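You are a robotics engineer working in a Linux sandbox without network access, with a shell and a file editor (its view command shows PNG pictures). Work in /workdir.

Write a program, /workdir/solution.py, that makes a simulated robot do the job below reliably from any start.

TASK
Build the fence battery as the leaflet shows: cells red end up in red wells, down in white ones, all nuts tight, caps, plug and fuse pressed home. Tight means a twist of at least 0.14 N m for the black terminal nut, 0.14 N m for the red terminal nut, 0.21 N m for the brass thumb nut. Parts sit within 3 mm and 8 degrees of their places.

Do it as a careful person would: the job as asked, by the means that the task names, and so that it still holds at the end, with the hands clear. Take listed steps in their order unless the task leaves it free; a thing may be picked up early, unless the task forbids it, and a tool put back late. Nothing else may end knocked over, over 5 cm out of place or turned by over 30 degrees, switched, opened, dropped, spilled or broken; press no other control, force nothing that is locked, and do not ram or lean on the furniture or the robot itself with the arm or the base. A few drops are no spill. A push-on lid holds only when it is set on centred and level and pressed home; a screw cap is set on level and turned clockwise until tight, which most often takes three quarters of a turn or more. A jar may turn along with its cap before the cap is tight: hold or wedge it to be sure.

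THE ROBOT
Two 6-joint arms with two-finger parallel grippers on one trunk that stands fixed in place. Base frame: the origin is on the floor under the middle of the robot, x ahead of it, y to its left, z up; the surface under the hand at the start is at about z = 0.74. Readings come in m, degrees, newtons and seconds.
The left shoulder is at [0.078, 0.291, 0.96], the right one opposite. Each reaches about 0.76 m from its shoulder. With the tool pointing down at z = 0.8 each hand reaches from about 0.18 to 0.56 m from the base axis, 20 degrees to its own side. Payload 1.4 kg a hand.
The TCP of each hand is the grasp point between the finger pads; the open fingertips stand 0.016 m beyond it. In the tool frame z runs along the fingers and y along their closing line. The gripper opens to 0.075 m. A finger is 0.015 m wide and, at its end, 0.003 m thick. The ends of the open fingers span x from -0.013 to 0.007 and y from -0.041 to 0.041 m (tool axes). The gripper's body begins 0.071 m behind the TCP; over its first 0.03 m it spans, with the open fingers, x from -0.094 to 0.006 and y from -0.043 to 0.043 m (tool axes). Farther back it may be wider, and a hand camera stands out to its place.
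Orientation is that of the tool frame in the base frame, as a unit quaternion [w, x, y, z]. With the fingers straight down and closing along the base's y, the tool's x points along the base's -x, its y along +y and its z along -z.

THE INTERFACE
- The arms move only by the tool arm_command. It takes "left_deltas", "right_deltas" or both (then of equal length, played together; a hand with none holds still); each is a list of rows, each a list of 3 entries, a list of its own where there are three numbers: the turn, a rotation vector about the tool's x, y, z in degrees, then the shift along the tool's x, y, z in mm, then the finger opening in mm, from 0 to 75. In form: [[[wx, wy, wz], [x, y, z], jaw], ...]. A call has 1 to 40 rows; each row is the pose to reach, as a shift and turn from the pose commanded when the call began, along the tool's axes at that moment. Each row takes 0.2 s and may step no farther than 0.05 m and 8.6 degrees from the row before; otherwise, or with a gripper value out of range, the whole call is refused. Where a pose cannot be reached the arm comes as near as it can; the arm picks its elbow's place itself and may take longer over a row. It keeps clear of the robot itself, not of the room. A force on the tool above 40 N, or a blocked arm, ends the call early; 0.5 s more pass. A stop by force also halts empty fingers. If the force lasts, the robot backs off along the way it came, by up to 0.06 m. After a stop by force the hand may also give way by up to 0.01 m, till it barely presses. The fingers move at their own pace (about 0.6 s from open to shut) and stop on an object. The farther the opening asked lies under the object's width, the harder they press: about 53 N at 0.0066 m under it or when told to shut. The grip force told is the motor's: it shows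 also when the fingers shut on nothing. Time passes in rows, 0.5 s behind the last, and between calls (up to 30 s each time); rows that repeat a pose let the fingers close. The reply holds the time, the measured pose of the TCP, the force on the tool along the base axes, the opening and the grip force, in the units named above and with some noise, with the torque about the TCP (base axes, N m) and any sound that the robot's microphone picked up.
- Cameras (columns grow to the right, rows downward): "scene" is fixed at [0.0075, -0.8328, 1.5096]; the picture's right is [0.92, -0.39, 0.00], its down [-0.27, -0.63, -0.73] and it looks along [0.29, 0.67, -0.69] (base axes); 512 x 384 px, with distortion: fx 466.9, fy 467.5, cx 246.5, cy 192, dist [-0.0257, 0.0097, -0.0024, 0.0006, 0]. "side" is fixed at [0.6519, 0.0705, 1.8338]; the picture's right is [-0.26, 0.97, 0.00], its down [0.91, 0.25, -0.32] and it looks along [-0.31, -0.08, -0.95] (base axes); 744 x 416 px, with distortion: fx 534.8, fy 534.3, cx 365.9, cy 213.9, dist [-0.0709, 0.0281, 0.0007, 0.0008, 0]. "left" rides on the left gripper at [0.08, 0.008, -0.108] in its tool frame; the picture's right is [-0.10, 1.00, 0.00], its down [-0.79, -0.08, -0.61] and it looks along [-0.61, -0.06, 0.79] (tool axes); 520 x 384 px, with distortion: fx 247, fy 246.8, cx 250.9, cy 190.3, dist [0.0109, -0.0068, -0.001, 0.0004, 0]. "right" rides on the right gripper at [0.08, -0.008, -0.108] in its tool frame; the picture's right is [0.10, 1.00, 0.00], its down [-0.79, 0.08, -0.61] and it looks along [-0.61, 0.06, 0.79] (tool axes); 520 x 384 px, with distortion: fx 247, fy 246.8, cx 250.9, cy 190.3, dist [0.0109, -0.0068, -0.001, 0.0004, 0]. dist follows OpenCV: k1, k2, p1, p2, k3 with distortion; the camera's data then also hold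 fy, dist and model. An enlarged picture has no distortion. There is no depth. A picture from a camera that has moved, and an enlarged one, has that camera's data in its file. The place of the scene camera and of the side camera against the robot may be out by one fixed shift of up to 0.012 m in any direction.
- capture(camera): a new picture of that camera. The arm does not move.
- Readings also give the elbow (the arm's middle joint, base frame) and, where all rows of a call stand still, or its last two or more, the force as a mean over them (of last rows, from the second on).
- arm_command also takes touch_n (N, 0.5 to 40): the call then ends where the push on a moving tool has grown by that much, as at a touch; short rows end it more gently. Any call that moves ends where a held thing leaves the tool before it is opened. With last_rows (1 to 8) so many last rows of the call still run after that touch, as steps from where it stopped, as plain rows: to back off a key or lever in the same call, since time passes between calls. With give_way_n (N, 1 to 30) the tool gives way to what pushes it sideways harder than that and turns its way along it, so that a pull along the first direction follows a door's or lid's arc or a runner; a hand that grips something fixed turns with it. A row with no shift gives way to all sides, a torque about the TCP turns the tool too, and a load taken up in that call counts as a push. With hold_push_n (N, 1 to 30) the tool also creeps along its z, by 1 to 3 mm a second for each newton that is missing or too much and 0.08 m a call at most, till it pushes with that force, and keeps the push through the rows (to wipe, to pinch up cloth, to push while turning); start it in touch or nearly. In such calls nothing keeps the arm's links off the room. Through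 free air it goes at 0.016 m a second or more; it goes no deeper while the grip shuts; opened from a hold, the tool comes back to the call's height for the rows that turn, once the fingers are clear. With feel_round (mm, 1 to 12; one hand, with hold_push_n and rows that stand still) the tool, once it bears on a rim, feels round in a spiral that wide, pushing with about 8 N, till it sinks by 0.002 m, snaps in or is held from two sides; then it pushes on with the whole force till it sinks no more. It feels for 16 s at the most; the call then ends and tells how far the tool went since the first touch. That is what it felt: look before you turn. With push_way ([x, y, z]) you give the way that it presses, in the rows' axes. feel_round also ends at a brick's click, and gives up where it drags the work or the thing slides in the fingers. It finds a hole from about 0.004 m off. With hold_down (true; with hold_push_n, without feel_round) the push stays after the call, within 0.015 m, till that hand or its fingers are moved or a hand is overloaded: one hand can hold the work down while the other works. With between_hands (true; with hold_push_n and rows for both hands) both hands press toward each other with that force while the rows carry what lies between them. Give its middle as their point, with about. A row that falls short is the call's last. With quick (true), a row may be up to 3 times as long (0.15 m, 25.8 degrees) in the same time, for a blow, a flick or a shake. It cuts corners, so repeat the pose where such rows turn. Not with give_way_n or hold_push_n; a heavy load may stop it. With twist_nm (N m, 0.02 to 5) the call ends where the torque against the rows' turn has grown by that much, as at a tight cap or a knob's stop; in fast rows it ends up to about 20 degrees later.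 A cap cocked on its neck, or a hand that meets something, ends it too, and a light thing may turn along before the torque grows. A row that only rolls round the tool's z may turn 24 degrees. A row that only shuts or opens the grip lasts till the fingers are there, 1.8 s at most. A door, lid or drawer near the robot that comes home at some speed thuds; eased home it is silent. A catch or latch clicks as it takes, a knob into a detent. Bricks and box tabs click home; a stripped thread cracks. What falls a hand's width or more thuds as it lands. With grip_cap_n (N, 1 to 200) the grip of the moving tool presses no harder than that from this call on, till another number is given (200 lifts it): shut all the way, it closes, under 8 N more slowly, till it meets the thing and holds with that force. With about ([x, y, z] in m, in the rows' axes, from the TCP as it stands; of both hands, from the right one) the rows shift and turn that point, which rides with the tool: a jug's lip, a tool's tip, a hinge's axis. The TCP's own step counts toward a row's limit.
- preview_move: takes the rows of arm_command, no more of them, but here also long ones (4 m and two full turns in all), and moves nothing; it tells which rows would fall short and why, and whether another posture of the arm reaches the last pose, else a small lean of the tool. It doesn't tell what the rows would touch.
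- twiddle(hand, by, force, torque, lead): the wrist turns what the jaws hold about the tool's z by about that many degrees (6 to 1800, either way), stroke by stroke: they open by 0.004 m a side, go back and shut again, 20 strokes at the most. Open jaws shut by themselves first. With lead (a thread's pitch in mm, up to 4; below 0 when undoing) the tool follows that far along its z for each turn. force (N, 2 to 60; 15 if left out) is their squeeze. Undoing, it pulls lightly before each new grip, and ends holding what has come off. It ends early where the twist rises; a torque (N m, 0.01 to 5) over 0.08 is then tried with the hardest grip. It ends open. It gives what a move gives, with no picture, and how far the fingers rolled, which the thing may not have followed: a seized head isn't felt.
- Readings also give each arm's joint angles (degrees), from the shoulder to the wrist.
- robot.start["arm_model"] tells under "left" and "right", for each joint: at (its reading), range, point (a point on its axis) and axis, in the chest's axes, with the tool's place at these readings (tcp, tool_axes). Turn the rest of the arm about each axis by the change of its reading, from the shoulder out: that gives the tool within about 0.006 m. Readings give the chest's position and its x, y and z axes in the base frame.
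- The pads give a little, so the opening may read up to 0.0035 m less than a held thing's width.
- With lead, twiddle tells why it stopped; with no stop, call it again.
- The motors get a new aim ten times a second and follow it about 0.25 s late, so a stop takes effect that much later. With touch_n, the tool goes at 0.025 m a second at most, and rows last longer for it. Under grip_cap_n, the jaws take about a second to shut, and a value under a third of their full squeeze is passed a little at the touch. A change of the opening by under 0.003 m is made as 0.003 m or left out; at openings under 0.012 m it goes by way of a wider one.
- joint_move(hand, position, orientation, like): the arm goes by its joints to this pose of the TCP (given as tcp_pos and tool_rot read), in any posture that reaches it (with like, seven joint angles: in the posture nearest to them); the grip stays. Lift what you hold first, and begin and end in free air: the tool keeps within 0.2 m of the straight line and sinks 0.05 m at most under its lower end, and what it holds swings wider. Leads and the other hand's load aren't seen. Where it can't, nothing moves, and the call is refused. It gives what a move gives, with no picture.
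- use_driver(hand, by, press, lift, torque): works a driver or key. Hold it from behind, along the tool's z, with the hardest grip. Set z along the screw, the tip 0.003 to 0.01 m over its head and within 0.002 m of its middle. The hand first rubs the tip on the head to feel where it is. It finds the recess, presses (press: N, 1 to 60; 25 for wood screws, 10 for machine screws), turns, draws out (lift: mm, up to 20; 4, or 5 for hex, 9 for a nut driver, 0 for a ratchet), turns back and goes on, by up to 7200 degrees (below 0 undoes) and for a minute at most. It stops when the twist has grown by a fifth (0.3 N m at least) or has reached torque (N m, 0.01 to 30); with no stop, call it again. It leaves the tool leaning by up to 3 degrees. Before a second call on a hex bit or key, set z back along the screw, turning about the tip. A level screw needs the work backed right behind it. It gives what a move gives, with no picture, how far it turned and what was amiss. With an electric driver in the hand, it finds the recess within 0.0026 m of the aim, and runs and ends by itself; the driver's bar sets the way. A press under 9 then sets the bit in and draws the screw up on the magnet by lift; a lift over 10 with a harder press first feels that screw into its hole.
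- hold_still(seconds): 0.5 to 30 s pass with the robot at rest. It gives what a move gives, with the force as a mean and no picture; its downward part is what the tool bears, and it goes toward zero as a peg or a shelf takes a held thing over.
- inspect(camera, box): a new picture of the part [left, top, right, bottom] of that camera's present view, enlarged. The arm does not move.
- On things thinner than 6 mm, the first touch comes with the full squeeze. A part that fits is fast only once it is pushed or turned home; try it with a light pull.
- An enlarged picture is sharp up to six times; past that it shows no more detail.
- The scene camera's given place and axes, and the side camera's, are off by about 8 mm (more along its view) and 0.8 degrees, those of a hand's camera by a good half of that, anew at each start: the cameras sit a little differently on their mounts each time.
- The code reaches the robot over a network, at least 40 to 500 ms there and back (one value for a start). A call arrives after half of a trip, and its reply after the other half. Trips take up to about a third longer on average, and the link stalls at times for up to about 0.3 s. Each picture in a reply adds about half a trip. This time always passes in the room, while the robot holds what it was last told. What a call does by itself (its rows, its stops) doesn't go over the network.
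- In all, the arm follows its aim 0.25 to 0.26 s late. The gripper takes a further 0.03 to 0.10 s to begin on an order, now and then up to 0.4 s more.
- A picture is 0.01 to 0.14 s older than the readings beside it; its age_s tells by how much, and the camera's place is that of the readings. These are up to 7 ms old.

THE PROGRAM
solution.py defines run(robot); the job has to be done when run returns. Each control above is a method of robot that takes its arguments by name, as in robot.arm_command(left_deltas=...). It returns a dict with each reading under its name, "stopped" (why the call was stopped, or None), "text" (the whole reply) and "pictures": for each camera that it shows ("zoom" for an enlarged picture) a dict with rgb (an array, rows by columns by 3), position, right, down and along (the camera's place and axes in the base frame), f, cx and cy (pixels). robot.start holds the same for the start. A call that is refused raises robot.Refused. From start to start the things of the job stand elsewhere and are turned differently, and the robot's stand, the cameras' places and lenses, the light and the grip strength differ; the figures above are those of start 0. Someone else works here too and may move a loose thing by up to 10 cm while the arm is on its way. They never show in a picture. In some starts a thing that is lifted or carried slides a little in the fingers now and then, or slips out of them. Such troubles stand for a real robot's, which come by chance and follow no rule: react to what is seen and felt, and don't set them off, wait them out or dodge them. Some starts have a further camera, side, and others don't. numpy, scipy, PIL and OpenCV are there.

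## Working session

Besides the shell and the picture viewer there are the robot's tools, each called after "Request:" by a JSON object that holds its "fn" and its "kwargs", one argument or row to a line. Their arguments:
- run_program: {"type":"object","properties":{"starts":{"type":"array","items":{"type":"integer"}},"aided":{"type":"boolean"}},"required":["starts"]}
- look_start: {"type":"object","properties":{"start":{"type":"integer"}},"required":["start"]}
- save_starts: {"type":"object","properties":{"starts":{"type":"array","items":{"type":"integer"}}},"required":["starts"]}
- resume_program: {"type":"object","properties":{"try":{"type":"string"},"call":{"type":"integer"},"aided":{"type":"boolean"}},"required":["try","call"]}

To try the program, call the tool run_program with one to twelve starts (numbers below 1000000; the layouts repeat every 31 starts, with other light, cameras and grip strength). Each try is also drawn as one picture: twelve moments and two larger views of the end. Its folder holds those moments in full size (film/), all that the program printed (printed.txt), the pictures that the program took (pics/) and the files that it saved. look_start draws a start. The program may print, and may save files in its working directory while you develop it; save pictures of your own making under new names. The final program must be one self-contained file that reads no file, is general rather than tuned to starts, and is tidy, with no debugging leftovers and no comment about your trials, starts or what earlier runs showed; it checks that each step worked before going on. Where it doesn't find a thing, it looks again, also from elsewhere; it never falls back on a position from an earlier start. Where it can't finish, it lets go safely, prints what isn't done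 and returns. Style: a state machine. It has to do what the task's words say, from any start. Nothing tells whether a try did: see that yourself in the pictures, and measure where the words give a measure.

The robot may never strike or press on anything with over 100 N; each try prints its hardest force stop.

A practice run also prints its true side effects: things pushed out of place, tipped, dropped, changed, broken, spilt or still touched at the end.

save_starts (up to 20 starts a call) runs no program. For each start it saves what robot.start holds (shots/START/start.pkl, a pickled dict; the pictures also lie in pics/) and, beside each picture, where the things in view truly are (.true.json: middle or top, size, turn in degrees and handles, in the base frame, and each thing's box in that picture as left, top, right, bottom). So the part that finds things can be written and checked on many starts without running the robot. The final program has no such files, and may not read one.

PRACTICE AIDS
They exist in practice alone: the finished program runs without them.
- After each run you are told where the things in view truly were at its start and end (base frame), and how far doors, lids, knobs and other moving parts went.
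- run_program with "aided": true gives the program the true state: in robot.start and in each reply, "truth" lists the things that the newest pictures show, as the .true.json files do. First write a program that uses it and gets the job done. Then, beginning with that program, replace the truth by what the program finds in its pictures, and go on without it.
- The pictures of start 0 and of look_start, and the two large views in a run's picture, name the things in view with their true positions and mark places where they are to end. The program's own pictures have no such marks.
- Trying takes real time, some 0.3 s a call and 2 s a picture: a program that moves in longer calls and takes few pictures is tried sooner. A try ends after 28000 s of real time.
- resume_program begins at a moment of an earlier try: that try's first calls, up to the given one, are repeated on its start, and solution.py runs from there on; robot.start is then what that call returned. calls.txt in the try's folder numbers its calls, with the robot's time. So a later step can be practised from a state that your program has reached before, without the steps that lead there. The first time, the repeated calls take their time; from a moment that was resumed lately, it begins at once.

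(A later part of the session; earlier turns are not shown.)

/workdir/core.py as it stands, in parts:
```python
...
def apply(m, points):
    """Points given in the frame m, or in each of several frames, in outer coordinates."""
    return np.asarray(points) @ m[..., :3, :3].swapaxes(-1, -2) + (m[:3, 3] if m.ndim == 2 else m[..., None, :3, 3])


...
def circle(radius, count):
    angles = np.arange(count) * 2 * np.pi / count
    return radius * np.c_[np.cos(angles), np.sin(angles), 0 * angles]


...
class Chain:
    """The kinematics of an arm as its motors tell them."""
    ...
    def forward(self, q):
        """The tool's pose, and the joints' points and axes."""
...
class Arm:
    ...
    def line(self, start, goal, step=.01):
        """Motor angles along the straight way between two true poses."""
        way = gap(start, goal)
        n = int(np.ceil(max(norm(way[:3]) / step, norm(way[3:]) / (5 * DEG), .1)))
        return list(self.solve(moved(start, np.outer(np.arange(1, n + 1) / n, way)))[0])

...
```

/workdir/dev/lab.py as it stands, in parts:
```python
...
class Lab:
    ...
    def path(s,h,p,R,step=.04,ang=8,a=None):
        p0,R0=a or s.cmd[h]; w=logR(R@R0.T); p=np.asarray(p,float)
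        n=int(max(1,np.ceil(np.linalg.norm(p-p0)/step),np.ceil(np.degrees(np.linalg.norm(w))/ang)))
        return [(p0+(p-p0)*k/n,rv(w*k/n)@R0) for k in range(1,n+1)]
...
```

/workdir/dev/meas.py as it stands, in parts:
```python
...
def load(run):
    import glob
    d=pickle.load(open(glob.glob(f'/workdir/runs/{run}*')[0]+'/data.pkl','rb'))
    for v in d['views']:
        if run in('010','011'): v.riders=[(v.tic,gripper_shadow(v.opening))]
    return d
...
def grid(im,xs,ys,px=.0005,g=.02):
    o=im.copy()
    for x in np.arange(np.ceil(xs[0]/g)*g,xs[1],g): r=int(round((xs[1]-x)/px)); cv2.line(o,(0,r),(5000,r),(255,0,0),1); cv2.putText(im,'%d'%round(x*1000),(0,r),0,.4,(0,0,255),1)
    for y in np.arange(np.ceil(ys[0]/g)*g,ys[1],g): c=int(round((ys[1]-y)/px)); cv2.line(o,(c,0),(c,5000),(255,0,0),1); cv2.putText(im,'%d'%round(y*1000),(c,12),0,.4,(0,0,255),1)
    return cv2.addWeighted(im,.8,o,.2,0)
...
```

```bash
cd /workdir && cat src/h_plan.py src/i_work.py
```

```text
# ---------------------------------------------------------------- choosing grips

HEADINGS = np.arange(36) * 10 * DEG
TILTS = np.arange(0, 46, 5) * DEG


def grip_pose(heading, tilt, height):
    """The tool's pose in the frame of a part when the pads meet its axis at that height."""
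    rot = pointing(heading, tilt)
    return frame(np.multiply.outer(height, UP) - rot @ [2 * MM, 0, .012], rot)


def grips_for(kind, pose):
    """The ways to hold a part that rests at this pose, the width held and what speaks against each.

    The grips in one row differ only by a turn about the part's axis."""
    if lean_of(pose) > 45 * DEG:
        tilt, side = (g.reshape(-1, 1) for g in np.meshgrid(np.arange(-40, 46, 5) * DEG, [1, -1]))
        grips = grip_pose((1 - side) * np.pi / 2, tilt + side * np.pi / 2, kind.waist + 0 * tilt)
        return grips, np.ravel(kind.widths)[0] + 0 * tilt, .5 * np.abs(tilt)
    hold, tilt, heading = (g.reshape(-1, len(HEADINGS)) for g in np.meshgrid(kind.holds, TILTS, HEADINGS, indexing='ij'))
    grips = grip_pose(heading, tilt, hold + .004 * np.cos(tilt) + .005 * np.sin(tilt))
    quarter = np.arange(len(HEADINGS)) % 18
    widths = kind.widths if np.isscalar(kind.widths) else np.select([quarter == 0, quarter == 9], kind.widths, 0)
    return grips, widths + 0 * tilt, 70 * np.abs(hold - kind.holds[0]) + .9 * np.abs(tilt - 10 * DEG) ** 1.5 + 6 * np.maximum(0, tilt - 25 * DEG)


def pose_costs(arm, relief, tools, widths, gaps, lift):
    """What speaks against each tool pose (infinite: impossible), and the opening that suits it best."""
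    spare = np.minimum(arm.solve(tools)[1], arm.solve(raised(tools, lift))[1])
    cost, jaw, widths = np.full(spare.shape, np.inf), np.zeros(spare.shape), widths + np.zeros(spare.shape)
    penalty = [[-MM, 0, 1.5 * MM, 3 * MM, 5 * MM, 8 * MM, 12 * MM], [1e3, 7, 3, 1.3, .5, .15, 0]]
    for width in np.unique(widths[(widths > 0) & (spare > 0)]):
        able = (spare > 0) & (widths == width)
        shut = relief.room(apply(tools[able], hand_points(width)))
        options = np.array([np.interp(np.minimum(shut, relief.room(apply(tools[able], hand_points(min(75, width + 2 * g))))), *penalty)
                            + np.interp(g, [3, 5, 7, 10], [2, .7, .25, 0]) for g in gaps])
        cost[able] = np.where(options.min(0) < 100, options.min(0), np.inf) + 1.5 * np.maximum(0, 1 - spare[able] / (20 * DEG)) ** 2
        jaw[able] = np.minimum(75, width + 2 * np.array(gaps)[options.argmin(0)])
    aside = wrap(np.arctan2(-tools[..., 0, 1], tools[..., 1, 1]) - arm.bearing(tools[..., :3, 3]))
    return cost + .15 * aside ** 2, jaw


class Pickup:
    """The best ways for an arm to pick up a part that rests at a pose."""

    def __init__(self, arm, relief, kind, pose):
        grips, widths, extra = grips_for(kind, pose)
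        cost, jaw = pose_costs(arm, relief, pose @ grips, widths, (5, 7, 10), .025)
        cost += extra
        if not kind.sides:
            cost[cost > cost.min(1, keepdims=True)] = np.inf
        best = np.unravel_index(np.argsort(cost, None)[:min(150, np.isfinite(cost).sum())], cost.shape)
        self.arm, self.relief, self.kind = arm, relief, kind
        self.grips, self.widths, self.costs, self.jaws = grips[best], widths[best], cost[best], jaw[best]


class Move:
    """The best way to bring a part from a pickup to one of several poses, each with its extra cost."""

    def __init__(self, pickup, targets, lift, extra=0.):
        self.arm, self.pickup, self.cost, self.final = pickup.arm, pickup, np.inf, False
        if not len(pickup.grips):
            return
        cost, jaw = pose_costs(self.arm, pickup.relief, targets @ pickup.grips[:, None], pickup.widths[:, None], (3, 5, 7), lift)
        total = cost + extra + pickup.costs[:, None]
        i, k = np.unravel_index(total.argmin(), total.shape)
        self.cost, self.target, self.release_to = total[i, k], targets[k], jaw[i, k]
        self.grip, self.width, self.open_to = pickup.grips[i], pickup.widths[i], pickup.jaws[i]


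class Turning:
    """The best way for an arm to turn a nut down to its seat: a grip, and the angle it can sweep clockwise from there."""

    def __init__(self, arm, relief, kind, seat):
        grips, _, extra = grips_for(kind, seat)
        cost = pose_costs(arm, relief, seat @ grips, kind.widths, (7,), .025)[0] + .5 * extra
        worst = np.maximum.accumulate([np.roll(cost, k, 1) for k in range(20)])[3:]
        total = worst + 6 / HEADINGS[3:20, None, None]
        n, *best = np.unravel_index(total.argmin(), total.shape)
        self.arm, self.cost, self.sweep, self.target = arm, total.min(), HEADINGS[3 + n], seat
        self.grip, self.width, self.open_to = grips[tuple(best)], kind.widths, kind.widths + 14


def ways_round(kind, pose):
    """The poses in which a part takes the same place."""
    return pose @ level([0, 0, 0], np.arange(kind.sides) * 2 * np.pi / kind.sides if kind.sides else HEADINGS)


def cheapest(moves):
    return min(moves, key=lambda move: move.cost)


def plan_fitting(bench, part, step, entered):
    """The next move that brings a part to its seat: straight there, or to a free spot for the other arm."""
    kind, seat = part.kind, bench.holder @ step.seat
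    reliefs = {arm: bench.relief(arm, part) for arm in (bench.left, bench.right)}
    pickups = [Pickup(arm, relief, kind, part.pose) for arm, relief in reliefs.items()]

    def to_seat(pickup):
        targets = ways_round(kind, seat)
        move = Move(pickup, targets, step.mouth + .025, 5 * entered * np.abs(wrap(yaw_of(targets) - yaw_of(part.pose))))
        move.final = True
        return move

    moves = [to_seat(pickup) for pickup in pickups]
    fallen = lean_of(part.pose) > 45 * DEG
    if fallen and kind is not FUSE:
        moves = []
    if moves and cheapest(moves).cost < (100 if entered else 3.5):
        return cheapest(moves)
    spots = bench.free_spots(part)
    bases = np.array([apply(arm.calibration.base(), arm.chain.points[0]) for arm in reliefs])
    reaches = norm(spots[:, None, :2] - bases[:, :2], axis=2)
    for pickup, own in zip(pickups, reaches.T):
        if not len(pickup.grips):
            continue
        order = np.abs(own - .36) + .3 * norm(spots - part.pose[:3, 3], axis=1) if fallen else reaches.max(1)
        for spot in spread_out(spots[np.argsort(order)], 3):
            if fallen:
                move = Move(pickup, *righted(kind, spot, pickup.arm))
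            else:
                move = Move(pickup, level(spot, HEADINGS[::3] if kind.sides else HEADINGS), .02, 1.5)
                if np.isfinite(move.cost):
                    other = bench.other(pickup.arm)
                    move.cost += to_seat(Pickup(other, reliefs[other], kind, move.target)).cost
            moves.append(move)
    if not moves or cheapest(moves).cost == np.inf:
        raise Trouble(f'no arm can take the {kind.name} where it lies')
    return cheapest(moves)


def plan_aside(bench, part, move, origin):
    """The move that puts a held part on a free spot, or else back where it was taken from."""
    pickup = copy(move.pickup)
    pickup.relief, pickup.grips = bench.relief(move.arm), move.grip[None]
    pickup.widths, pickup.jaws, pickup.costs = np.array([[move.width], [move.open_to], [0]])
    spots = bench.free_spots(part)
    spots = spread_out(spots[np.argsort(norm(spots - move.arm.tool()[:3, 3], axis=1))], 8)
    targets = np.concatenate([origin[None]] + [level(spot, HEADINGS[::3]) for spot in spots])
    aside = Move(pickup, targets, .02, 5. * (np.arange(len(targets)) == 0))
    if aside.cost == np.inf:
        aside.target, aside.release_to = origin, move.open_to
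    return aside


def plan_turning(bench, part, step):
    best = cheapest([Turning(arm, bench.relief(arm, part), part.kind, bench.holder @ step.seat) for arm in (bench.left, bench.right)])
    if best.cost == np.inf:
        raise Trouble(f'no arm can turn the {part.kind.name}')
    return best


def righted(kind, spot, arm):
    """Where a fallen part may go: on its foot, if need be leaning a little, or else to lie more handily."""
    most = np.arctan2(kind.shape.solids[0].size.min(), kind.height / 2) * .55
    poses, extra = [], []
    for lean in np.array([-1, -.5, 0, .5, 1]) * min(most, 20 * DEG) if kind is not FUSE else ():
        poses += list(level(spot + UP * kind.shape.solids[0].size.max() * abs(np.sin(lean)), HEADINGS[::2]) @ frame(rot=about(1, lean)))
        extra += [1.5 * abs(lean) / most] * len(HEADINGS[::2])
    for side in (90, -90):
        poses.append(level(spot, arm.bearing(spot) + side * DEG) @ kind.fallen[0])
        extra.append(9.)
    return np.array(poses), .02, np.array(extra)


def spread_out(spots, count):
    chosen = []
    for spot in spots:
        if len(chosen) < count and all(norm(spot - other) > .04 for other in chosen):
            chosen.append(spot)
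    return chosen

# ---------------------------------------------------------------- handling one part

class Step:
    """One step of the leaflet: a kind of part and its seat on the holder, in mm.

    mouth: the height at which its foot has to find a way in; push: the force that takes it home;
    twist: the torque that makes it tight."""

    def __init__(self, kind, at, z, mouth, push=0., twist=0.):
        self.kind, self.seat, self.mouth = kind, frame(np.r_[at, z] * MM), (mouth - z) * MM
        self.push, self.twist = push, twist

    def entered(self, miss):
        """Whether a part that lies so far from the seat is in the mouth."""
        return miss[2] < self.mouth - 2.5 * MM and norm(miss[:2]) < 4 * MM and norm(miss[3:5]) < 20 * DEG

    def home(self, miss):
        return norm(miss[:2]) < 3 * MM and miss[2] < 2.2 * MM and norm(miss[3:5 + bool(self.kind.sides)]) < 7 * DEG


STEPS = [*(Step(CELL_UP, at, 16, 34) for at, colour in WELLS if colour == 'red'),
         *(Step(CELL_DOWN, at, 16, 34) for at, colour in WELLS if colour == 'white'),
         *(Step(PLATE, at, 86, 131) for at in POSTS),
         *(Step(THUMB_NUT, at, 102, 131, twist=.21) for at in POSTS),
         Step(GUARD, (26, 0), 116, 131),
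         *(Step(CAP, at, 120, 131, push=32) for at in POSTS),
         Step(RED_NUT, TERMINALS['red'], 54, 68, twist=.14), Step(BLACK_NUT, TERMINALS['black'], 54, 68, twist=.14),
         Step(FUSE, FUSE_SLOT, 51, 63, push=32), Step(PLUG, SOCKET, 49.8, 62.2, push=32)]


class Carry:
    """One part on its way, in one hand."""

    def __init__(self, bench, part, step, move):
        self.bench, self.part, self.kind, self.step, self.move, self.arm = bench, part, part.kind, step, move, move.arm
        self.target, self.seat, self.origin = move.target, inv(bench.holder) @ move.target, part.pose

    # -- picking up

    def reach_over(self, pose):
        """How far the fingertips come below the top of the part when they hold it at this pose."""
        return apply(pose, self.kind.shape.corners)[:, 2].max() - apply(pose @ self.move.grip, FINGERTIP)[2]

    def sight(self, reach):
        """Look at the resting part again; returns how far it lies from where it was thought to be."""
        part = self.part
        view = self.arm.look(self.kind.shape.around(part.pose, reach + 3 * MM))
        seen = Sighting(view, self.kind, part.pose, self.bench.scene(part), reach)
        if seen.score < .2:
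            self.bench.lose(part)
            raise Trouble(f'the {self.kind.name} is not where it was seen')
        change, part.pose = gap(part.pose, seen.pose), seen.pose
        return norm(change * [1, 1, .5, .04, .04, .04])

    def approach(self):
        """Bring the open hand over the part; True if it lies as the move was planned for."""
        pose = self.part.pose
        self.bench.take_turn(self.arm)
        self.bench.travel(self.arm, raised(pose @ self.move.grip, self.reach_over(pose) + .018), self.move.open_to)
        return self.sight(10 * MM) < 7 * MM

    def glide(self, goal, step=4 * MM, push=0.):
        self.arm.shake(self.arm.line(self.arm.tool_at(self.arm.goal), goal, step), push=push)

    def straddle(self):
        """Lower the open fingers round the part."""
        arm, part, grip = self.arm, self.part, self.move.grip
        arm.settle(raised(part.pose @ grip, self.reach_over(part.pose) + 6 * MM), 1.2 * MM, 2)
        self.glide(part.pose @ grip)
        self.sight(5 * MM)
        if norm(gap(part.pose @ grip, arm.tool())[:3] * [1, .7, .7]) > 2 * MM and arm.settle(part.pose @ grip, 1.2 * MM, 2) > 4 * MM:
            raise Trouble(f'the fingers did not get round the {self.kind.name}')

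    def shut(self, force=200):
        """Close the fingers on the part, which squares it up between the pads."""
        arm, part, planned = self.arm, self.part, inv(self.move.grip)
        arm.set_jaw(0, grip_cap_n=force)
        if not arm.gripping(self.move.width):
            raise Trouble(f'the fingers did not close on the {self.kind.name} as they should')
        part.in_hand = moved(planned, gap(planned, inv(arm.tool()) @ part.pose) * [1, 0, 1, 0, 1, 0])
        self.origin, part.pose, arm.load = part.pose, None, part

    def lift(self):
        """Raise the part, unless it is fast."""
        start = self.arm.tool()
        self.glide(raised(start, .03), 6 * MM)
        if gap(start, self.arm.tool())[2] < .012:
            self.glide(start, 6 * MM)
            self.let_go(self.move.open_to)
            raise Trouble(f'the {self.kind.name} does not come away')

    def held(self):
        """The pose of the part in the hand."""
        if not self.arm.gripping(self.move.width):
            raise Trouble(f'the {self.kind.name} left the fingers')
        return self.arm.tool() @ self.part.in_hand

    def measure(self):
        """See how the part sits in the hand, where it can slide and swing between the pads."""
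        shape, others = self.kind.shape, self.bench.scene()
        view = self.arm.look(shape.around(self.held(), 8 * MM))
        view.riders = view.riders[:1]
        near, closing = view.tool @ self.part.in_hand, view.tool[:3, 1]
        far = search([view], near, shape, others, [.011, .011, 0, .2], 1.2 * MM, 2 * MM, view.tool[:3, [2, 0, 1]])[0]
        spread = [2 * MM, MM, 2 * MM, .012, .03, .04 if self.kind.sides else 1e-5]
        axes = np.c_[np.cross(closing, near[:3, 2]), closing, near[:3, 2]]
        fit = plainest(*(Fit([view], guess, shape, others, spread, 2 * MM, 1.2 * MM, axes) for guess in (near, far)))
        if fit.score > .3:
            self.part.in_hand = inv(view.tool) @ fit.pose

    # -- putting down

    def tool_for(self, pose):
        return pose @ inv(self.part.in_hand)

    def bring(self, height):
        """Carry the part to this height over its target."""
        self.bench.travel(self.arm, self.tool_for(raised(self.target, height)))
        self.held()

    def set_down(self):
        """Put the part on a free spot."""
        self.bring(.03)
        self.measure()
        self.arm.settle(self.tool_for(raised(self.target, .016)), 2 * MM, 2)
        self.glide(self.tool_for(raised(self.target, -2 * MM)), 3 * MM, 1.)
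        if gap(self.target, self.held())[2] > 5 * MM:
            self.bench.taken.append(self.target[:3, 3])
            raise Trouble(f'something is in the way of setting the {self.kind.name} down')
        self.let_go(self.move.release_to)
        self.withdraw()

    def let_go(self, jaw):
        arm, part = self.arm, self.part
        part.pose, part.in_hand, arm.load = arm.tool() @ part.in_hand, None, None
        arm.follow([arm.q])
        arm.set_jaw(jaw)

    def withdraw(self):
        self.glide(raised(self.arm.tool(), self.reach_over(self.part.pose) + .012), 6 * MM)

    def abandon(self):
        """Get the hand empty and clear after a trouble."""
        arm, part = self.arm, self.part
        arm.set_jaw(arm.jaw)
        if arm.load and arm.opening > 3:
            self.move.width = arm.opening + arm.PAD_GIVE
            self.lift()
            self.move = plan_aside(self.bench, part, self.move, self.origin)
            self.target = self.move.target
            self.set_down()
            return
        if arm.load:
            self.let_go(arm.opening)
            self.bench.lose(part)
        elif arm.jaw == 0:
            arm.set_jaw(self.move.open_to)
        self.glide(raised(arm.tool(), .025), 6 * MM)

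    # -- fitting

    def see_seat(self):
        self.target = self.bench.see_holder(self.arm, self.target[:3, 3]) @ self.seat

    def aim(self):
        """Measure the seat and the held part; returns how far the part lies from its seat."""
        self.held()
        self.see_seat()
        self.measure()
        return gap(self.target, self.held())

    def enter(self):
        """Feel the part into the mouth over its seat."""
        arm = self.arm
        for offset in np.vstack([np.zeros((2, 3)), circle(2.2 * MM, 5), circle(4 * MM, 7)]) + self.step.mouth * UP:
            arm.settle(self.tool_for(moved(self.target, offset + 9 * MM * UP)), 3 * MM, 2, point=self.part.in_hand[:3, 3])
            self.aim()
            mouth = moved(self.target, offset)
            arm.trim(mouth)
            arm.land(mouth)
            arm.shake([arm.solve(self.tool_for(raised(mouth, -3 * MM)))[0]] * 4, push=np.array([.5, 1, 1.5, 1.5]))
            if self.step.entered(self.aim()):
                return
        raise Trouble(f'the {self.kind.name} did not go into its place')

    def swing(self, tool, angles):
        """Motor angles that turn the tool from this pose about the axis of the seat."""
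        axis = frame(self.target[:3, 3])
        return list(self.arm.solve(axis @ level([0, 0, 0], angles) @ inv(axis) @ tool)[0])

    def slide(self, wiggle=0.):
        """Let the part slide down as far as it goes, turning it to and fro by that angle."""
        seated = self.tool_for(self.target)
        turns = np.repeat([0, .5, 1, .5, 0, -.5, -1, -.5, 0] if wiggle else [0], 2) * wiggle
        self.arm.shake(self.arm.line(self.arm.tool(), seated, 3 * MM) + self.swing(seated, turns), push=2.5)

    def press(self, force):
        """Push the part straight down with this force, and ease off again."""
        arm = self.arm
        arm.goal = arm.solve(self.tool_for(self.target))[0]
        arm.send(arm.steps(arm.aim, [arm.rest_aim(arm.goal, f) for f in np.interp(range(18), [0, 9, 12, 17], [3, force, force, 1])]))

    def is_fast(self):
        """Try the part with a light pull."""
        arm, start = self.arm, self.held()
        arm.shake([arm.q] * 2, push=-3.)
        rise = gap(start, self.held())[2]
        arm.shake([arm.goal] * 2)
        return rise < 3 * MM

    def resting(self):
        """Measure the seat and the part that rests on it; returns how far the part lies from its seat."""
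        self.see_seat()
        self.sight(4 * MM)
        return gap(self.target, self.part.pose)


class Screwing(Carry):
    """A nut on its stud, turned stroke by stroke."""

    GRIP = 210
    FRICTION = .12

    def __init__(self, bench, part, step):
        super().__init__(bench, part, step, plan_turning(bench, part, step))
        self.twist, self.squeeze, self.heights, self.drift = step.twist, self.GRIP * step.twist, [], np.zeros(3)
        part.pose = raised(self.target, gap(self.target, part.pose)[2])

    def line_up(self):
        """With the open fingers round the nut, get ready for a stroke; notes the nut's height over its seat."""
        self.heights.append(self.resting()[2])
        self.part.pose = raised(self.target, self.heights[-1])
        miss = gap(self.part.pose @ self.move.grip, self.arm.tool())[:3]
        self.drift = np.clip(self.drift + .5 * miss, -3 * MM, 3 * MM)
        if norm(miss) > 3 * MM:
            self.arm.settle(self.part.pose @ self.move.grip, 2.5 * MM, 2)

    def turn(self, sweep, pace, **options):
        """Grip the nut and turn it clockwise; returns the angle, and the torque that it bears at the end."""
        arm = self.arm
        self.shut(self.squeeze)
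        start = arm.tool()
        arm.follow(self.swing(start, -np.linspace(0, sweep, 1 + round(sweep / pace))[1:]), push=2., quick=True, **options)
        twist = np.inf if arm.reply['stopped'] else arm.reply[arm.side + '_ft_torque'][2] - self.FRICTION
        return (yaw_of(start) - yaw_of(arm.tool()) + .5) % (2 * np.pi) - .5, twist

    def go_back(self, angle, nut):
        self.part.pose, self.part.in_hand, self.arm.load = nut, None, None
        path = self.swing(nut @ self.move.grip, np.linspace(-angle, 0, 2 + int(abs(angle) / (12 * DEG))))
        path[-1] = self.arm.solve(moved(nut @ self.move.grip, -self.drift))[0]
        self.arm.shake(path[:1] * 3 + path, self.move.open_to)

    def stroke(self):
        """One sweep and back; True if the nut has begun to bear."""
        nut = self.part.pose
        angle, twist = self.turn(self.move.sweep, (12 if self.heights[-1] > 2 * MM else 7) * DEG, twist_nm=1.3 * self.twist)
        self.go_back(angle, nut)
        return twist > self.twist

    def tighten(self):
        """A short sweep, in which the pads slip before the thread can strip; True if the nut bore more than it must."""
        nut = self.part.pose
        angle, twist = self.turn(28 * DEG, 2 * DEG)
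        self.let_go(self.move.open_to)
        self.go_back(angle, nut)
        return 1.25 * self.twist < twist < np.inf

    def stalled(self):
        return len(self.heights) > 8 and self.heights[-1] > self.heights[-9] - .7 * MM

    def abandon(self):
        if self.arm.load:
            self.let_go(self.move.open_to)
        super().abandon()
```

```bash
cd /workdir && cat src/j_job.py dev/rec.py dev/ed.py dev/t_hold.py dev/show.py; nproc; free -g
```

```text
# ---------------------------------------------------------------- the job

class Job:
    """The state machine: each state is a method that returns the next state."""

    PATIENCE = 10

    def __init__(self, robot):
        self.bench, self.todo, self.troubles = Bench(robot), list(STEPS), 0
        self.bench.parts = [Part(step.kind) for step in STEPS]
        self.refused, self.carry, self.part, self.state = robot.Refused, None, None, self.prepare

    def run(self):
        while self.state:
            try:
                self.state = self.state()
            except (Trouble, self.refused) as trouble:
                self.state = self.troubled(trouble)

    def troubled(self, trouble):
        print('Trouble:', trouble)
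        self.troubles += 1
        return self.recover if self.troubles < self.PATIENCE else self.give_up

    def entered(self):
        """Whether the part rests in the mouth over its seat."""
        return self.todo[0].entered(gap(self.bench.holder @ self.todo[0].seat, level(self.part.pose[:3, 3]))) and lean_of(self.part.pose) < 20 * DEG

    def prepare(self):
        """Learn how the cameras sit, and find the holder."""
        bench = self.bench
        for arm in bench.left, bench.right:
            bench.take_turn(arm)
            bench.check_fingers(arm)
            arm.set_jaw(75, 1)
        bench.find_holder()
        return self.survey

    def survey(self):
        """Calibrate the next arm on the holder, and find its tray and the parts there."""
        bench = self.bench
        arm, kinds = (bench.left, LEFT_KINDS) if bench.trays else (bench.right, RIGHT_KINDS)
        bench.take_turn(arm)
        views = bench.calibrate(arm)
        if not bench.leaflet:
            bench.find_leaflet(views)
        tiles = bench.find_tray(arm)
        bench.locate(tiles + views, kinds)
        return self.choose

    def choose(self):
        bench = self.bench
        if len(bench.trays) < 2:
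            return self.prepare if bench.holder is None else self.survey
        if not self.todo:
            return self.finish
        step = self.todo[0]
        if self.part is None:
            seat = (bench.holder @ step.seat)[:3, 3]
            loose = [p for p in bench.parts if p.kind is step.kind and not p.fitted]
            self.part = min(loose, key=lambda p: np.inf if p.pose is None else norm(p.pose[:3, 3] - seat))
        if self.part.pose is None:
            return self.search
        return self.screw if step.twist and self.entered() else self.approach

    def search(self):
        self.bench.look_for(self.part)
        return self.choose

    def approach(self):
        step = self.todo[0]
        self.carry = Carry(self.bench, self.part, step, plan_fitting(self.bench, self.part, step, self.entered()))
        return self.grasp if self.carry.approach() else self.choose

    def grasp(self):
        carry = self.carry
        carry.straddle()
        entered = self.entered()
        carry.shut()
        if entered and carry.move.final:
            return self.seat
        carry.lift()
        carry.measure()
        return self.insert if carry.move.final else self.set_down

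    def set_down(self):
        self.carry.set_down()
        return self.choose

    def insert(self):
        self.carry.bring(self.todo[0].mouth + .022)
        self.carry.aim()
        self.carry.enter()
        return self.seat

    def seat(self):
        carry, step = self.carry, self.todo[0]
        for attempt in range(5):
            carry.slide(attempt * 1.5 * DEG)
            if step.twist or step.push or carry.aim()[2] < 2 * MM:
                return self.press if step.push else self.release
        raise Trouble(f'the {step.kind.name} did not go home')

    def press(self):
        carry, step = self.carry, self.todo[0]
        for attempt in range(1, 4):
            if not step.entered(carry.aim()):
                break
            carry.press(step.push + attempt)
            if carry.aim()[2] < 2 * MM and carry.is_fast():
                return self.release
            carry.slide(attempt * 2 * DEG)
        raise Trouble(f'the {step.kind.name} could not be pressed home')

    def release(self):
        self.carry.let_go(self.carry.move.release_to)
        self.carry.withdraw()
        return self.screw if self.todo[0].twist else self.check

    def screw(self):
        self.carry = Screwing(self.bench, self.part, self.todo[0])
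        self.carry.approach()
        self.carry.straddle()
        return self.run_down

    def run_down(self):
        self.carry.line_up()
        if self.carry.stalled():
            raise Trouble(f'the {self.part.kind.name} does not go down its thread')
        return self.tighten if self.carry.stroke() else self.run_down

    def tighten(self):
        self.carry.line_up()
        if not self.carry.tighten():
            return self.run_down
        self.carry.withdraw()
        return self.check

    def check(self):
        if not self.todo[0].home(self.carry.resting()):
            raise Trouble(f'the {self.part.kind.name} does not sit in its place')
        self.part.pose, self.part.fitted = self.bench.holder @ self.carry.seat, True
        self.todo.pop(0)
        self.part, self.carry, self.troubles = None, None, 0
        return self.choose

    def recover(self):
        """Free the hand, and go on from what is known."""
        for arm in self.bench.left, self.bench.right:
            arm.adrift = True
        if self.carry:
            self.carry.abandon()
            self.carry = None
        if self.bench.holder_lost:
            self.bench.find_holder_again()
        return self.choose

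    def give_up(self):
        """Let go as gently as can be, and tell what is left."""
        if self.carry:
            with suppress(Trouble, self.refused):
                self.carry.abandon()
            with suppress(self.refused):
                self.carry.arm.set_jaw(self.carry.move.open_to)
        print('Not done:', '; '.join(step.kind.name for step in self.todo))
        return self.finish

    def finish(self):
        for arm in self.bench.left, self.bench.right:
            with suppress(Trouble, self.refused):
                self.bench.park(arm)
        return None


def run(robot):
    Job(robot).run()
"""dev wrapper: logs views, fits and calls"""
import sys,pickle,time,os,glob,traceback; sys.path[:0]=['/workdir','/workdir/dev']
import core; from core import *
np.set_printoptions(precision=1 if "start" in os.getcwd() else 2,suppress=True,linewidth=200)
LOG=open('log.txt','w'); VIEWS=[]; CALLS=[]; FITS=[]; G={'t':0,'b':None}
def log(*a): print(*a,file=LOG,flush=True)
def v6(x): return np.r_[x[:3]*1000,x[3:]/DEG]
START=int(os.getcwd().split('start')[-1].split('_')[0]) if 'start' in os.getcwd() else 0
def wrapm(cls,name):
    def deco(g):
        f=getattr(cls,name); setattr(cls,name,lambda s,*a,**k:g(f,s,*a,**k))
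    return deco
@wrapm(Arm,'look')
def _(f,s,*a,**k):
    v=f(s,*a,**k); v.n=len(VIEWS); v.side=s.side; v.opening=s.opening; v.tag=sys._getframe(2).f_code.co_name; v.drawn=[]; v.rid=v.riders
    for w in VIEWS[-60:-59]: w.smooth=w.tones=None
    VIEWS.append(v); return v
@wrapm(Arm,'send')
def _(f,s,aims,jaw=None,**k):
    ok=f(s,aims,jaw,**k); r=s.reply; G['t']=r['time']
    CALLS.append(dict(side=s.side,n=len(aims),aim=np.array(aims[-1]),goal=s.goal,sag=s.droop,q=s.q,F=s.force,T=np.array(r[s.side+'_ft_torque']),t=r['time'],ok=ok,tool=s.tool(),opening=s.opening))
    return ok
@wrapm(Bench,'learn_from')
def _(f,s,arm,view,fit):
    T=view.tool; f(s,arm,view,fit); log('  learn',view.n,arm.side,'score %.2f n %d'%(fit.score,fit.count),v6(gap(T,s.holder@inv(fit.pose)@T)))
@wrapm(Fit,'__init__')
def _(f,s,views,guess,shape,others,*a,**k):
    f(s,views,guess,shape,others,*a,**k); G['fit']=s; FITS.append(s.score)
    if len(views)==1 and hasattr(views[0],'drawn'): views[0].drawn.append((s.pose,NAMES.get(id(shape),shape),s.score))
@wrapm(Sighting,'__init__')
def _(f,s,view,kind,guess,*a,**k):
    f(s,view,kind,guess,*a,**k); s.fit=G['fit'].score
    if getattr(view,'tag','') not in('survey','calibrate','find_tray'): log('  sight',view.n,'%.2f (fit %.2f)'%(s.score,s.fit),v6(gap(guess,s.pose)))
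@wrapm(Arm,'find_fingers')
def _(f,s):
    ok=f(s); log('  fingers',s.side,'%.2f'%G['fit'].score,v6(gap(s.given_mount,s.mount))); return ok
@wrapm(Bench,'see_holder')
def _(f,s,arm,near,*a):
    old=s.holder; loc=apply(inv(old),near); n0=len(FITS)
    try: m=f(s,arm,near,*a); log('  holder',VIEWS[-1].n,' '.join('%.2f'%x for x in FITS[n0:]),'n%d'%G['fit'].count,v6(gap(old@frame(loc),m@frame(loc)))); return m
    except Trouble: log('  holder',VIEWS[-1].n,'LOST',FITS[n0:]); raise
@wrapm(Bench,'locate')
def _(f,s,views,kinds):
    t=time.process_time(); f(s,views,kinds)
    for p in s.parts:
        if p.kind in kinds and not p.fitted: log('  part',p.kind.name,None if p.pose is None else ((inv(s.holder)@p.pose)[:3,3]*1000,'lean %.0f'%(lean_of(p.pose)/DEG)))
    log('  locate cpu %.1f'%(time.process_time()-t))
@wrapm(Carry,'__init__')
def _(f,s,b,part,step,m):
    f(s,b,part,step,m); take=part.pose@m.grip; put=m.target@m.grip; H=lambda T:np.arctan2(-T[0,1],T[1,1])/DEG
    log('  plan',part.kind.name,m.arm.side,'turn' if hasattr(m,'sweep') else 'final' if m.final else 'via','cost %.1f tilt %.0f open %d rel %d head %.0f>%.0f sweep %.0f hold %.1f'%(m.cost,np.arccos(-take[2,2])/DEG,m.open_to,getattr(m,'release_to',0),H(take),H(put),getattr(m,'sweep',0)/DEG,apply(m.grip,FINGERTIP)[2]*1000))
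@wrapm(Carry,'measure')
def _(f,s):
    old=s.part.in_hand; r=f(s); log('  inhand',VIEWS[-1].n,'%.2f %.2f n%d'%(*FITS[-2:],G['fit'].count),v6(gap(old,s.part.in_hand)),'y %.1f'%(s.part.in_hand[1,3]*1000),'open %.1f'%s.arm.opening); return r
@wrapm(Carry,'aim')
def _(f,s):
    r=f(s); log('  AIM',v6(r),'F',s.arm.force); return r
@wrapm(Carry,'resting')
def _(f,s):
    r=f(s); log('  RESTING',v6(r)); return r
@wrapm(Screwing,'turn')
def _(f,s,*a,**k):
    r=f(s,*a,**k); log('  TURN h %.1f ang %.0f tw %.2f'%(s.heights[-1]*1000,r[0]/DEG,r[1]),v6(gap(s.target,s.arm.tool()@s.part.in_hand))[:5],'F',s.arm.force,'open %.1f'%s.arm.opening,'drift',s.drift*1000); return r
@wrapm(Carry,'press')
def _(f,s,force):
    n=len(CALLS); f(s,force); log('  PRESS',[(c['F'],c['ok']) for c in CALLS[n:]])
@wrapm(Carry,'is_fast')
def _(f,s):
    n=len(CALLS); t=s.arm.tool(); r=f(s); log('  PULL',r,[(v6(gap(t,c['tool']))[:3],c['F']) for c in CALLS[n:]]); return r
@wrapm(Arm,'anchor')
def _(f,s):
    t=s.tool(); t0=s.reply['time']; f(s); log('  anchor',s.side,'adrift',s.adrift,v6(gap(t,s.tool())),'dt %.1f'%(s.reply['time']-t0))
@wrapm(Arm,'settle')
def _(f,s,goal,*a,**k):
    e=v6(gap(goal,s.tool())); n=len(CALLS); r=f(s,goal,*a,**k)
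    if sys._getframe(2).f_code.co_name=='line_up': log('  settle',e[:3],'> %.1f'%(r*1000),len(CALLS)-n)
    return r
@wrapm(Carry,'glide')
def _(f,s,goal,*a,**k):
    f(s,goal,*a,**k); log('  glide',v6(gap(goal,s.arm.tool())),'F',s.arm.force)
@wrapm(Carry,'shut')
def _(f,s,*a,**k):
    t=s.arm.tool()
    try: f(s,*a,**k)
    finally: log('  shut %.1f %.0fN'%(s.arm.opening,s.arm.reply[s.arm.side+'_gripper_force']),v6(gap(t,s.arm.tool())))
KINDS={k.name:k for k in vars(core).values() if isinstance(k,Kind)}
NAMES={id(k.shape):n for n,k in KINDS.items()}; NAMES.update({id(v):n for n,v in vars(core).items() if isinstance(v,Shape)})
def dump(b,name='data.pkl',**extra):
    vs=[copy(v) for v in VIEWS]
    for v in vs: v.smooth=v.tones=None; v.rgb=cv2.imencode('.png',v.rgb)[1]; v.riders=v.rid=None
    pickle.dump(dict(views=vs,holder=b.holder,calls=CALLS,cal={a.side:a.calibration for a in(b.left,b.right)},**extra),open(name,'wb'))
class Counted:
    def __init__(s,robot,n=0): s.r=robot; s.n=n; s.start=robot.start; s.Refused=robot.Refused
    def __getattr__(s,k):
        f=getattr(s.r,k)
        def g(**kw):
            s.n+=1; r=f(**kw)
            if k not in('inspect','capture'):
                extra=[l for l in r['text'].split('\n') if l.split(':')[0] not in r and not l.startswith('stops so far')]
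                if extra or r['stopped']: log('    !',s.n,r['time'],extra)
            return r
        return g
class P(pickle.Pickler):
    def persistent_id(s,o):
        if isinstance(o,Kind): return ('k',o.name)
        if isinstance(o,Shape) and id(o) in NAMES: return ('s',NAMES[id(o)])
        if isinstance(o,Step): return ('t',[i for i,x in enumerate(STEPS) if x is o][0])
        if isinstance(o,Counted): return ('r',0)
def save(job):
    b=job.bench; r=b.left.robot; st,ref=job.state,job.refused; job.state=st.__name__; job.refused=None
    for a in(b.left,b.right): a.reply={k:v for k,v in a.reply.items() if k!='pictures'}
    P(open('ck_%d.pkl'%r.n,'wb')).dump(job); job.state,job.refused=st,ref
def shape_of(n): return KINDS[n].shape if n in KINDS else getattr(core,n)
def restore(robot,run,n):
    r=Counted(robot,n)
    class U(pickle.Unpickler):
        def persistent_load(s,p): return {'k':KINDS.get,'s':shape_of,'t':lambda i:STEPS[i],'r':lambda i:r}[p[0]](p[1])
    job=U(open(glob.glob(f'/workdir/runs/{run}*')[0]+'/ck_%d.pkl'%n,'rb')).load(); job.refused=robot.Refused; job.state=getattr(job,job.state,None); return job
def drive(job,until=None):
    """Job.run with logs and checkpoints"""
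    try:
        while job.state:
            log('==',job.state.__name__,job.todo[0].kind.name if job.todo else '','call',job.bench.left.robot.n,'t %.0f cpu %.0f'%(G['t'],time.process_time())); save(job)
            if until and until(job): break
            try: job.state=job.state()
            except (Trouble,job.refused) as e:
                log('TROUBLE',e); job.state=job.troubled(e)
    except Exception: log(traceback.format_exc()); print('CRASH',traceback.format_exc()[-300:])
    finally: dump(job.bench)
def sub(f,a,b):
    f='/workdir/'+f; s=open(f).read(); assert s.count(a)==1,(f,a,s.count(a)); open(f,'w').write(s.replace(a,b))
def between(f,a,z,b):
    """replace from the start of a up to (not including) z"""
    f='/workdir/'+f; s=open(f).read(); assert s.count(a)==1,(f,a,s.count(a)); i=s.index(a); j=s.index(z,i+1) if z else len(s); open(f,'w').write(s[:i]+b+s[j:])
from show import *
import os; os.chdir('/tmp')
import rec
class R: 
    start=None; Refused=Exception
def job_at(run,n): return rec.restore(R,run,n)
def edges_image(v,fit,scale=2,reach=4):
    im=cv2.resize(v.rgb[...,::-1].copy(),None,fx=scale,fy=scale,interpolation=cv2.INTER_CUBIC)
    e=fit.edges[0]; pl,wt=e.peaks(reach)
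    for u,n,p,w in zip(e.uv,e.normal,pl,wt):
        P=lambda u:tuple(np.int32((u*scale+(scale-1)/2)*16))
        cv2.circle(im,P(u),20,(0,255,0),-1,cv2.LINE_AA,4)
        if w.max()>.2: cv2.circle(im,P(u+n*p[w.argmax()]),16,(255,0,255),-1,cv2.LINE_AA,4)
    return im
if __name__=='__main__':
    d,get=views_of('031'); job=job_at('031',703); b=job.bench; v=get(62)
    others=b.scene()[2:]
    for sz in(.002,.0007):
        fit=Fit([v],b.holder,HOLDER,others,[.002,.002,sz,.004,.004,.01],4*MM,2*MM); print(fit.score,fit.count,rec.v6(gap(b.holder,fit.pose)))
    cv2.imwrite('/workdir/v/a.png',edges_image(v,fit))
"""show.py RUN idx cols scale [plain] : views of data.pkl with the fitted outlines"""
import sys,glob,pickle; sys.path[:0]=['/workdir/dev','/workdir']
import core; from meas import *
KINDS={k.name:k for k in vars(core).values() if isinstance(k,Kind)}
def shape_of(n): return n if not isinstance(n,str) else KINDS[n].shape if n in KINDS else getattr(core,n)
def views_of(run):
    d=pickle.load(open(glob.glob(f'/workdir/runs/{run}*')[0]+'/data.pkl','rb'))
    def get(i):
        v=copy([w for w in d['views'] if w.n==i][0]); v.rgb=cv2.imdecode(v.rgb,1); v.riders=[(inv(d['cal'][v.side].mount),gripper_shadow(v.opening))]; return wake(v)
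    return d,get
if __name__=='__main__':
    d,get=views_of(sys.argv[1]); ims=[]
    for i in eval('np.r_['+sys.argv[2]+']'):
        v=get(i); im=v.rgb[...,::-1].copy()
        if len(sys.argv)<6:
            for pose,shape,sc in v.drawn: im=overlay(v,pose,shape_of(shape),[],im=im,step=2*MM)
        cv2.putText(im,'%d %s'%(i,v.tag),(3,18),0,.6,(0,255,255),2); ims.append(im)
    mont(ims,int(sys.argv[3]),'/workdir/v/a.png',float(sys.argv[4]))
2
               total        used        free      shared  buff/cache   available
Mem:               3           0           3           0           0           3
Swap:              0           0           0
```

Request:
{"fn": "run_program", "kwargs": {
  "starts": [0,3]
}}

```text
start 0: the program ran to its end; ended at 183 s after 904 calls; force stops 0; side effects: none; picture: runs/035_start0/film.png
truly, at the start (base frame, m): cell holder middle [0.402, -0.072, 0.806], turned -92.0 degrees; lithium cell middle [0.493, 0.124, 0.784], turned -90.0 degrees; lithium cell middle [0.428, 0.124, 0.784], turned 90.0 degrees; lithium cell middle [0.493, 0.186, 0.784], turned -90.0 degrees; lithium cell middle [0.428, 0.186, 0.784], turned 90.0 degrees; lithium cell middle [0.493, 0.248, 0.784], turned -90.0 degrees; lithium cell middle [0.428, 0.248, 0.784], turned 90.0 degrees; lithium cell middle [0.493, 0.31, 0.784], turned -90.0 degrees; lithium cell middle [0.428, 0.31, 0.784], turned 90.0 degrees; copper link plate middle [0.396, -0.312, 0.757], turned -87.0 degrees; copper link plate middle [0.37, -0.523, 0.755], turned -162.0 degrees; clear terminal guard middle [0.493, -0.368, 0.769], turned -87.0 degrees; black terminal nut middle [0.276, 0.323, 0.759], turned -156.0 degrees; red terminal nut middle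 [0.343, 0.248, 0.759], turned -90.0 degrees; brass thumb nut middle [0.306, -0.261, 0.756], turned 15.0 degrees; white stud cap middle [0.32, -0.404, 0.758], turned -87.0 degrees
truly, at the end (base frame, m): cell holder middle [0.402, -0.072, 0.806], turned -92.0 degrees; lithium cell middle [0.493, 0.124, 0.784], turned -90.0 degrees; lithium cell middle [0.428, 0.124, 0.784], turned 90.0 degrees; lithium cell middle [0.493, 0.186, 0.784], turned -90.0 degrees; lithium cell middle [0.428, 0.186, 0.784], turned 90.0 degrees; lithium cell middle [0.493, 0.248, 0.784], turned -90.0 degrees; lithium cell middle [0.428, 0.248, 0.784], turned 90.0 degrees; lithium cell middle [0.493, 0.31, 0.784], turned -90.0 degrees; lithium cell middle [0.428, 0.31, 0.784], turned 90.0 degrees; copper link plate middle [0.396, -0.312, 0.757], turned -87.0 degrees; copper link plate middle [0.37, -0.523, 0.755], turned -162.0 degrees; clear terminal guard middle [0.493, -0.368, 0.769], turned -87.0 degrees; black terminal nut middle [0.276, 0.323, 0.759], turned -156.0 degrees; red terminal nut middle [0.343, 0.248, 0.759], turned -90.0 degrees; brass thumb nut middle [0.306, -0.261, 0.756], turned 15.0 degrees; white stud cap middle [0.32, -0.404, 0.758], turned -87.0 degrees

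start 3: the program ran to its end; ended at 315 s after 904 calls; force stops 0; side effects: none; picture: runs/035_start3/film.png
truly, at the start (base frame, m): cell holder middle [0.499, -0.034, 0.806], turned -91.0 degrees; lithium cell middle [0.646, 0.172, 0.784], turned -91.0 degrees; lithium cell middle [0.581, 0.173, 0.784], turned 89.0 degrees; lithium cell middle [0.647, 0.234, 0.784], turned -91.0 degrees; lithium cell middle [0.582, 0.235, 0.784], turned 89.0 degrees; lithium cell middle [0.649, 0.295, 0.784], turned -91.0 degrees; lithium cell middle [0.584, 0.297, 0.784], turned 89.0 degrees; lithium cell middle [0.65, 0.357, 0.784], turned -91.0 degrees; lithium cell middle [0.585, 0.359, 0.784], turned 89.0 degrees; copper link plate middle [0.543, -0.27, 0.757], turned -90.0 degrees; copper link plate middle [0.543, -0.39, 0.757], turned -90.0 degrees; clear terminal guard middle [0.638, -0.33, 0.769], turned -90.0 degrees; black terminal nut middle [0.469, 0.37, 0.759], turned -123.0 degrees; red terminal nut middle [0.499, 0.299, 0.759], turned -91.0 degrees; brass thumb nut middle [0.463, -0.234, 0.756], turned -90.0 degrees; white stud cap middle [0.464, -0.393, 0.758], turned 75.0 degrees
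truly, at the end (base frame, m): cell holder middle [0.499, -0.034, 0.806], turned -91.0 degrees; lithium cell middle [0.646, 0.172, 0.784], turned -91.0 degrees; lithium cell middle [0.581, 0.173, 0.784], turned 89.0 degrees; lithium cell middle [0.647, 0.234, 0.784], turned -91.0 degrees; lithium cell middle [0.582, 0.235, 0.784], turned 89.0 degrees; lithium cell middle [0.649, 0.295, 0.784], turned -91.0 degrees; lithium cell middle [0.584, 0.297, 0.784], turned 89.0 degrees; lithium cell middle [0.65, 0.357, 0.784], turned -91.0 degrees; lithium cell middle [0.585, 0.359, 0.784], turned 89.0 degrees; copper link plate middle [0.543, -0.27, 0.757], turned -90.0 degrees; copper link plate middle [0.543, -0.39, 0.757], turned -90.0 degrees; clear terminal guard middle [0.638, -0.33, 0.769], turned -90.0 degrees; black terminal nut middle [0.469, 0.37, 0.759], turned -123.0 degrees; red terminal nut middle [0.499, 0.299, 0.759], turned -91.0 degrees; brass thumb nut middle [0.463, -0.234, 0.756], turned -90.0 degrees; white stud cap middle [0.464, -0.393, 0.758], turned 75.0 degrees
```

```bash
cd /workdir && cat > dev/t_probe.py <<'E'
import sys,pickle,re,collections; sys.path[:0]=['/workdir']
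from core import *
np.set_printoptions(precision=3,suppress=True,linewidth=200)
for st,side in((0,'left'),(3,'right')):
    out=pickle.load(open(f'runs/035_start{st}/probe.pkl','rb'))
    c=collections.Counter(re.sub(r'-?[\d.]+','#',t)[:260] for q,t in out)
    for k,n in c.most_common(8): print(n,repr(k))
    print([t for q,t in out if 'body' in t][:2])
E
python3 dev/t_probe.py
```

```text
615 'every row is in reach'
135 "left hand would fall short: row # (row #: the arm would meet the robot's body; short by # m and # degrees; no clear posture reaches the last pose from here)"
117 "left hand would fall short: row # (row #: the arm would meet the robot's body; short by # m and # degrees; no clear posture reaches the last pose from here; it does with the tool turned by [#, #, #] degrees about the base axes)"
30 "left hand would fall short: row # (row #: the arm would meet the robot's body; short by # m and # degrees; another posture of the arm reaches the last pose)"
2 'left hand would fall short: row # (row #: joint # at its end (# is at the shoulder); short by # m and # degrees; no clear posture reaches the last pose from here)'
1 'left hand would fall short: row # (row #: the arm would meet the other arm; short by # m and # degrees; no clear posture reaches the last pose from here; it does with the tool turned by [#, #, #] degrees about the base axes)'
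["left hand would fall short: row 1 (row 1: the arm would meet the robot's body; short by 0.085 m and 12.0 degrees; no clear posture reaches the last pose from here)", "left hand would fall short: row 1 (row 1: the arm would meet the robot's body; short by 0.031 m and 23.0 degrees; no clear posture reaches the last pose from here; it does with the tool turned by [7.0, 13.0, 3.0] degrees about the base axes)"]
624 'every row is in reach'
152 "right hand would fall short: row # (row #: the arm would meet the robot's body; short by # m and # degrees; no clear posture reaches the last pose from here)"
99 "right hand would fall short: row # (row #: the arm would meet the robot's body; short by # m and # degrees; no clear posture reaches the last pose from here; it does with the tool turned by [#, #, #] degrees about the base axes)"
20 "right hand would fall short: row # (row #: the arm would meet the robot's body; short by # m and # degrees; another posture of the arm reaches the last pose)"
5 'right hand would fall short: row # (row #: joint # at its end (# is at the shoulder); short by # m and # degrees; no clear posture reaches the last pose from here)'
["right hand would fall short: row 1 (row 1: the arm would meet the robot's body; short by 0.067 m and 25.0 degrees; no clear posture reaches the last pose from here; it does with the tool turned by [-1.0, 15.0, -2.0] degrees about the base axes)", "right hand would fall short: row 1 (row 1: the arm would meet the robot's body; short by 0.003 m and 1.0 degrees; no clear posture reaches the last pose from here; it does with the tool turned by [-12.0, 9.0, 0.0] degrees about the base axes)"]
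```

```bash
cd /workdir && cat > dev/t_probe.py <<'E'
import sys,pickle,re,collections,glob; sys.path[:0]=['/workdir']
from core import *
import matplotlib; matplotlib.use('Agg'); import matplotlib.pyplot as plt
np.set_printoptions(precision=3,suppress=True,linewidth=200)
fig,ax=plt.subplots(2,3,figsize=(16,11))
for r,(st,side) in enumerate(((0,'left'),(3,'right'))):
    out=pickle.load(open(f'runs/035_start{st}/probe.pkl','rb'))
    start=pickle.load(open(f'shots/{st}/start.pkl','rb')); ch=Chain(start,side)
    q=np.array([o[0] for o in out]); bad=np.array(['body' in o[1] for o in out])
    T,P,A=ch.forward(q)
    print(ch.points[0],ch.wrist_in_tool,ch.wrist_length)
    for a,(name,p) in zip(ax[r],(('tcp',T[:,:3,3]),('wrist5',apply(T,ch.wrist_in_tool[None])[:,0]),('wrist4',P[:,3]))):
        a.scatter(p[:,1],p[:,0],c=np.where(bad,'r','g'),s=8); a.set_title(name+side); a.grid()
plt.tight_layout(); plt.savefig('v/a.png',dpi=80)
E
python3 dev/t_probe.py
```

```text
Traceback (most recent call last):
  File "/workdir/dev/t_probe.py", line 3, in <module>
    import matplotlib; matplotlib.use('Agg'); import matplotlib.pyplot as plt
    ^^^^^^^^^^^^^^^^^
ModuleNotFoundError: No module named 'matplotlib'
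```

```bash
cd /workdir && cat > dev/t_probe.py <<'E'
import sys,pickle,re,collections,glob; sys.path[:0]=['/workdir']
from core import *
np.set_printoptions(precision=3,suppress=True,linewidth=200)
rows=[];D=[]
for r,(st,side) in enumerate(((0,'left'),(3,'right'))):
    out=pickle.load(open(f'runs/035_start{st}/probe.pkl','rb'))
    start=pickle.load(open(f'shots/{st}/start.pkl','rb')); ch=Chain(start,side)
    q=np.array([o[0] for o in out]); bad=np.array(['body' in o[1] for o in out])
    T,P,A=ch.forward(q); D.append((ch,q,bad,T,P,side))
    if __name__!='__main__': continue
    print(ch.points[0],ch.wrist_in_tool,ch.wrist_length)
    ims=[]
    for name,p in (('tcp',T[:,:3,3]),('wrist5',apply(T,ch.wrist_in_tool[None])[:,0]),('wrist4',P[:,3])):
        im=np.full((420,520,3),255,np.uint8); U=lambda x,y:(int(260-y*400),int(400-x*900-30))
        for x in np.arange(0,.41,.05): cv2.line(im,U(x,-1),U(x,1),(220,220,220)); cv2.putText(im,'%.2f'%x,U(x,.64),0,.4,(0,0,0))
        for y in np.arange(-.6,.61,.1): cv2.line(im,U(-1,y),U(1,y),(220,220,220)); cv2.putText(im,'%.1f'%y,U(-.04,y),0,.4,(0,0,0))
        for a,b in zip(p,bad): cv2.circle(im,U(*a[:2]),2,(0,0,255) if b else (0,160,0),-1)
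        cv2.putText(im,name+side,(200,12),0,.5,(0,0,0)); ims.append(im)
    rows.append(np.hstack(ims))
if __name__=='__main__': cv2.imwrite('v/a.png',np.vstack(rows))
E
python3 dev/t_probe.py
```

```text
[0.06  0.3   0.919] [-0.044  0.    -0.166] 0.0740172858906538
[ 0.06  -0.3    0.919] [-0.044  0.    -0.166] 0.0740081967206505
```

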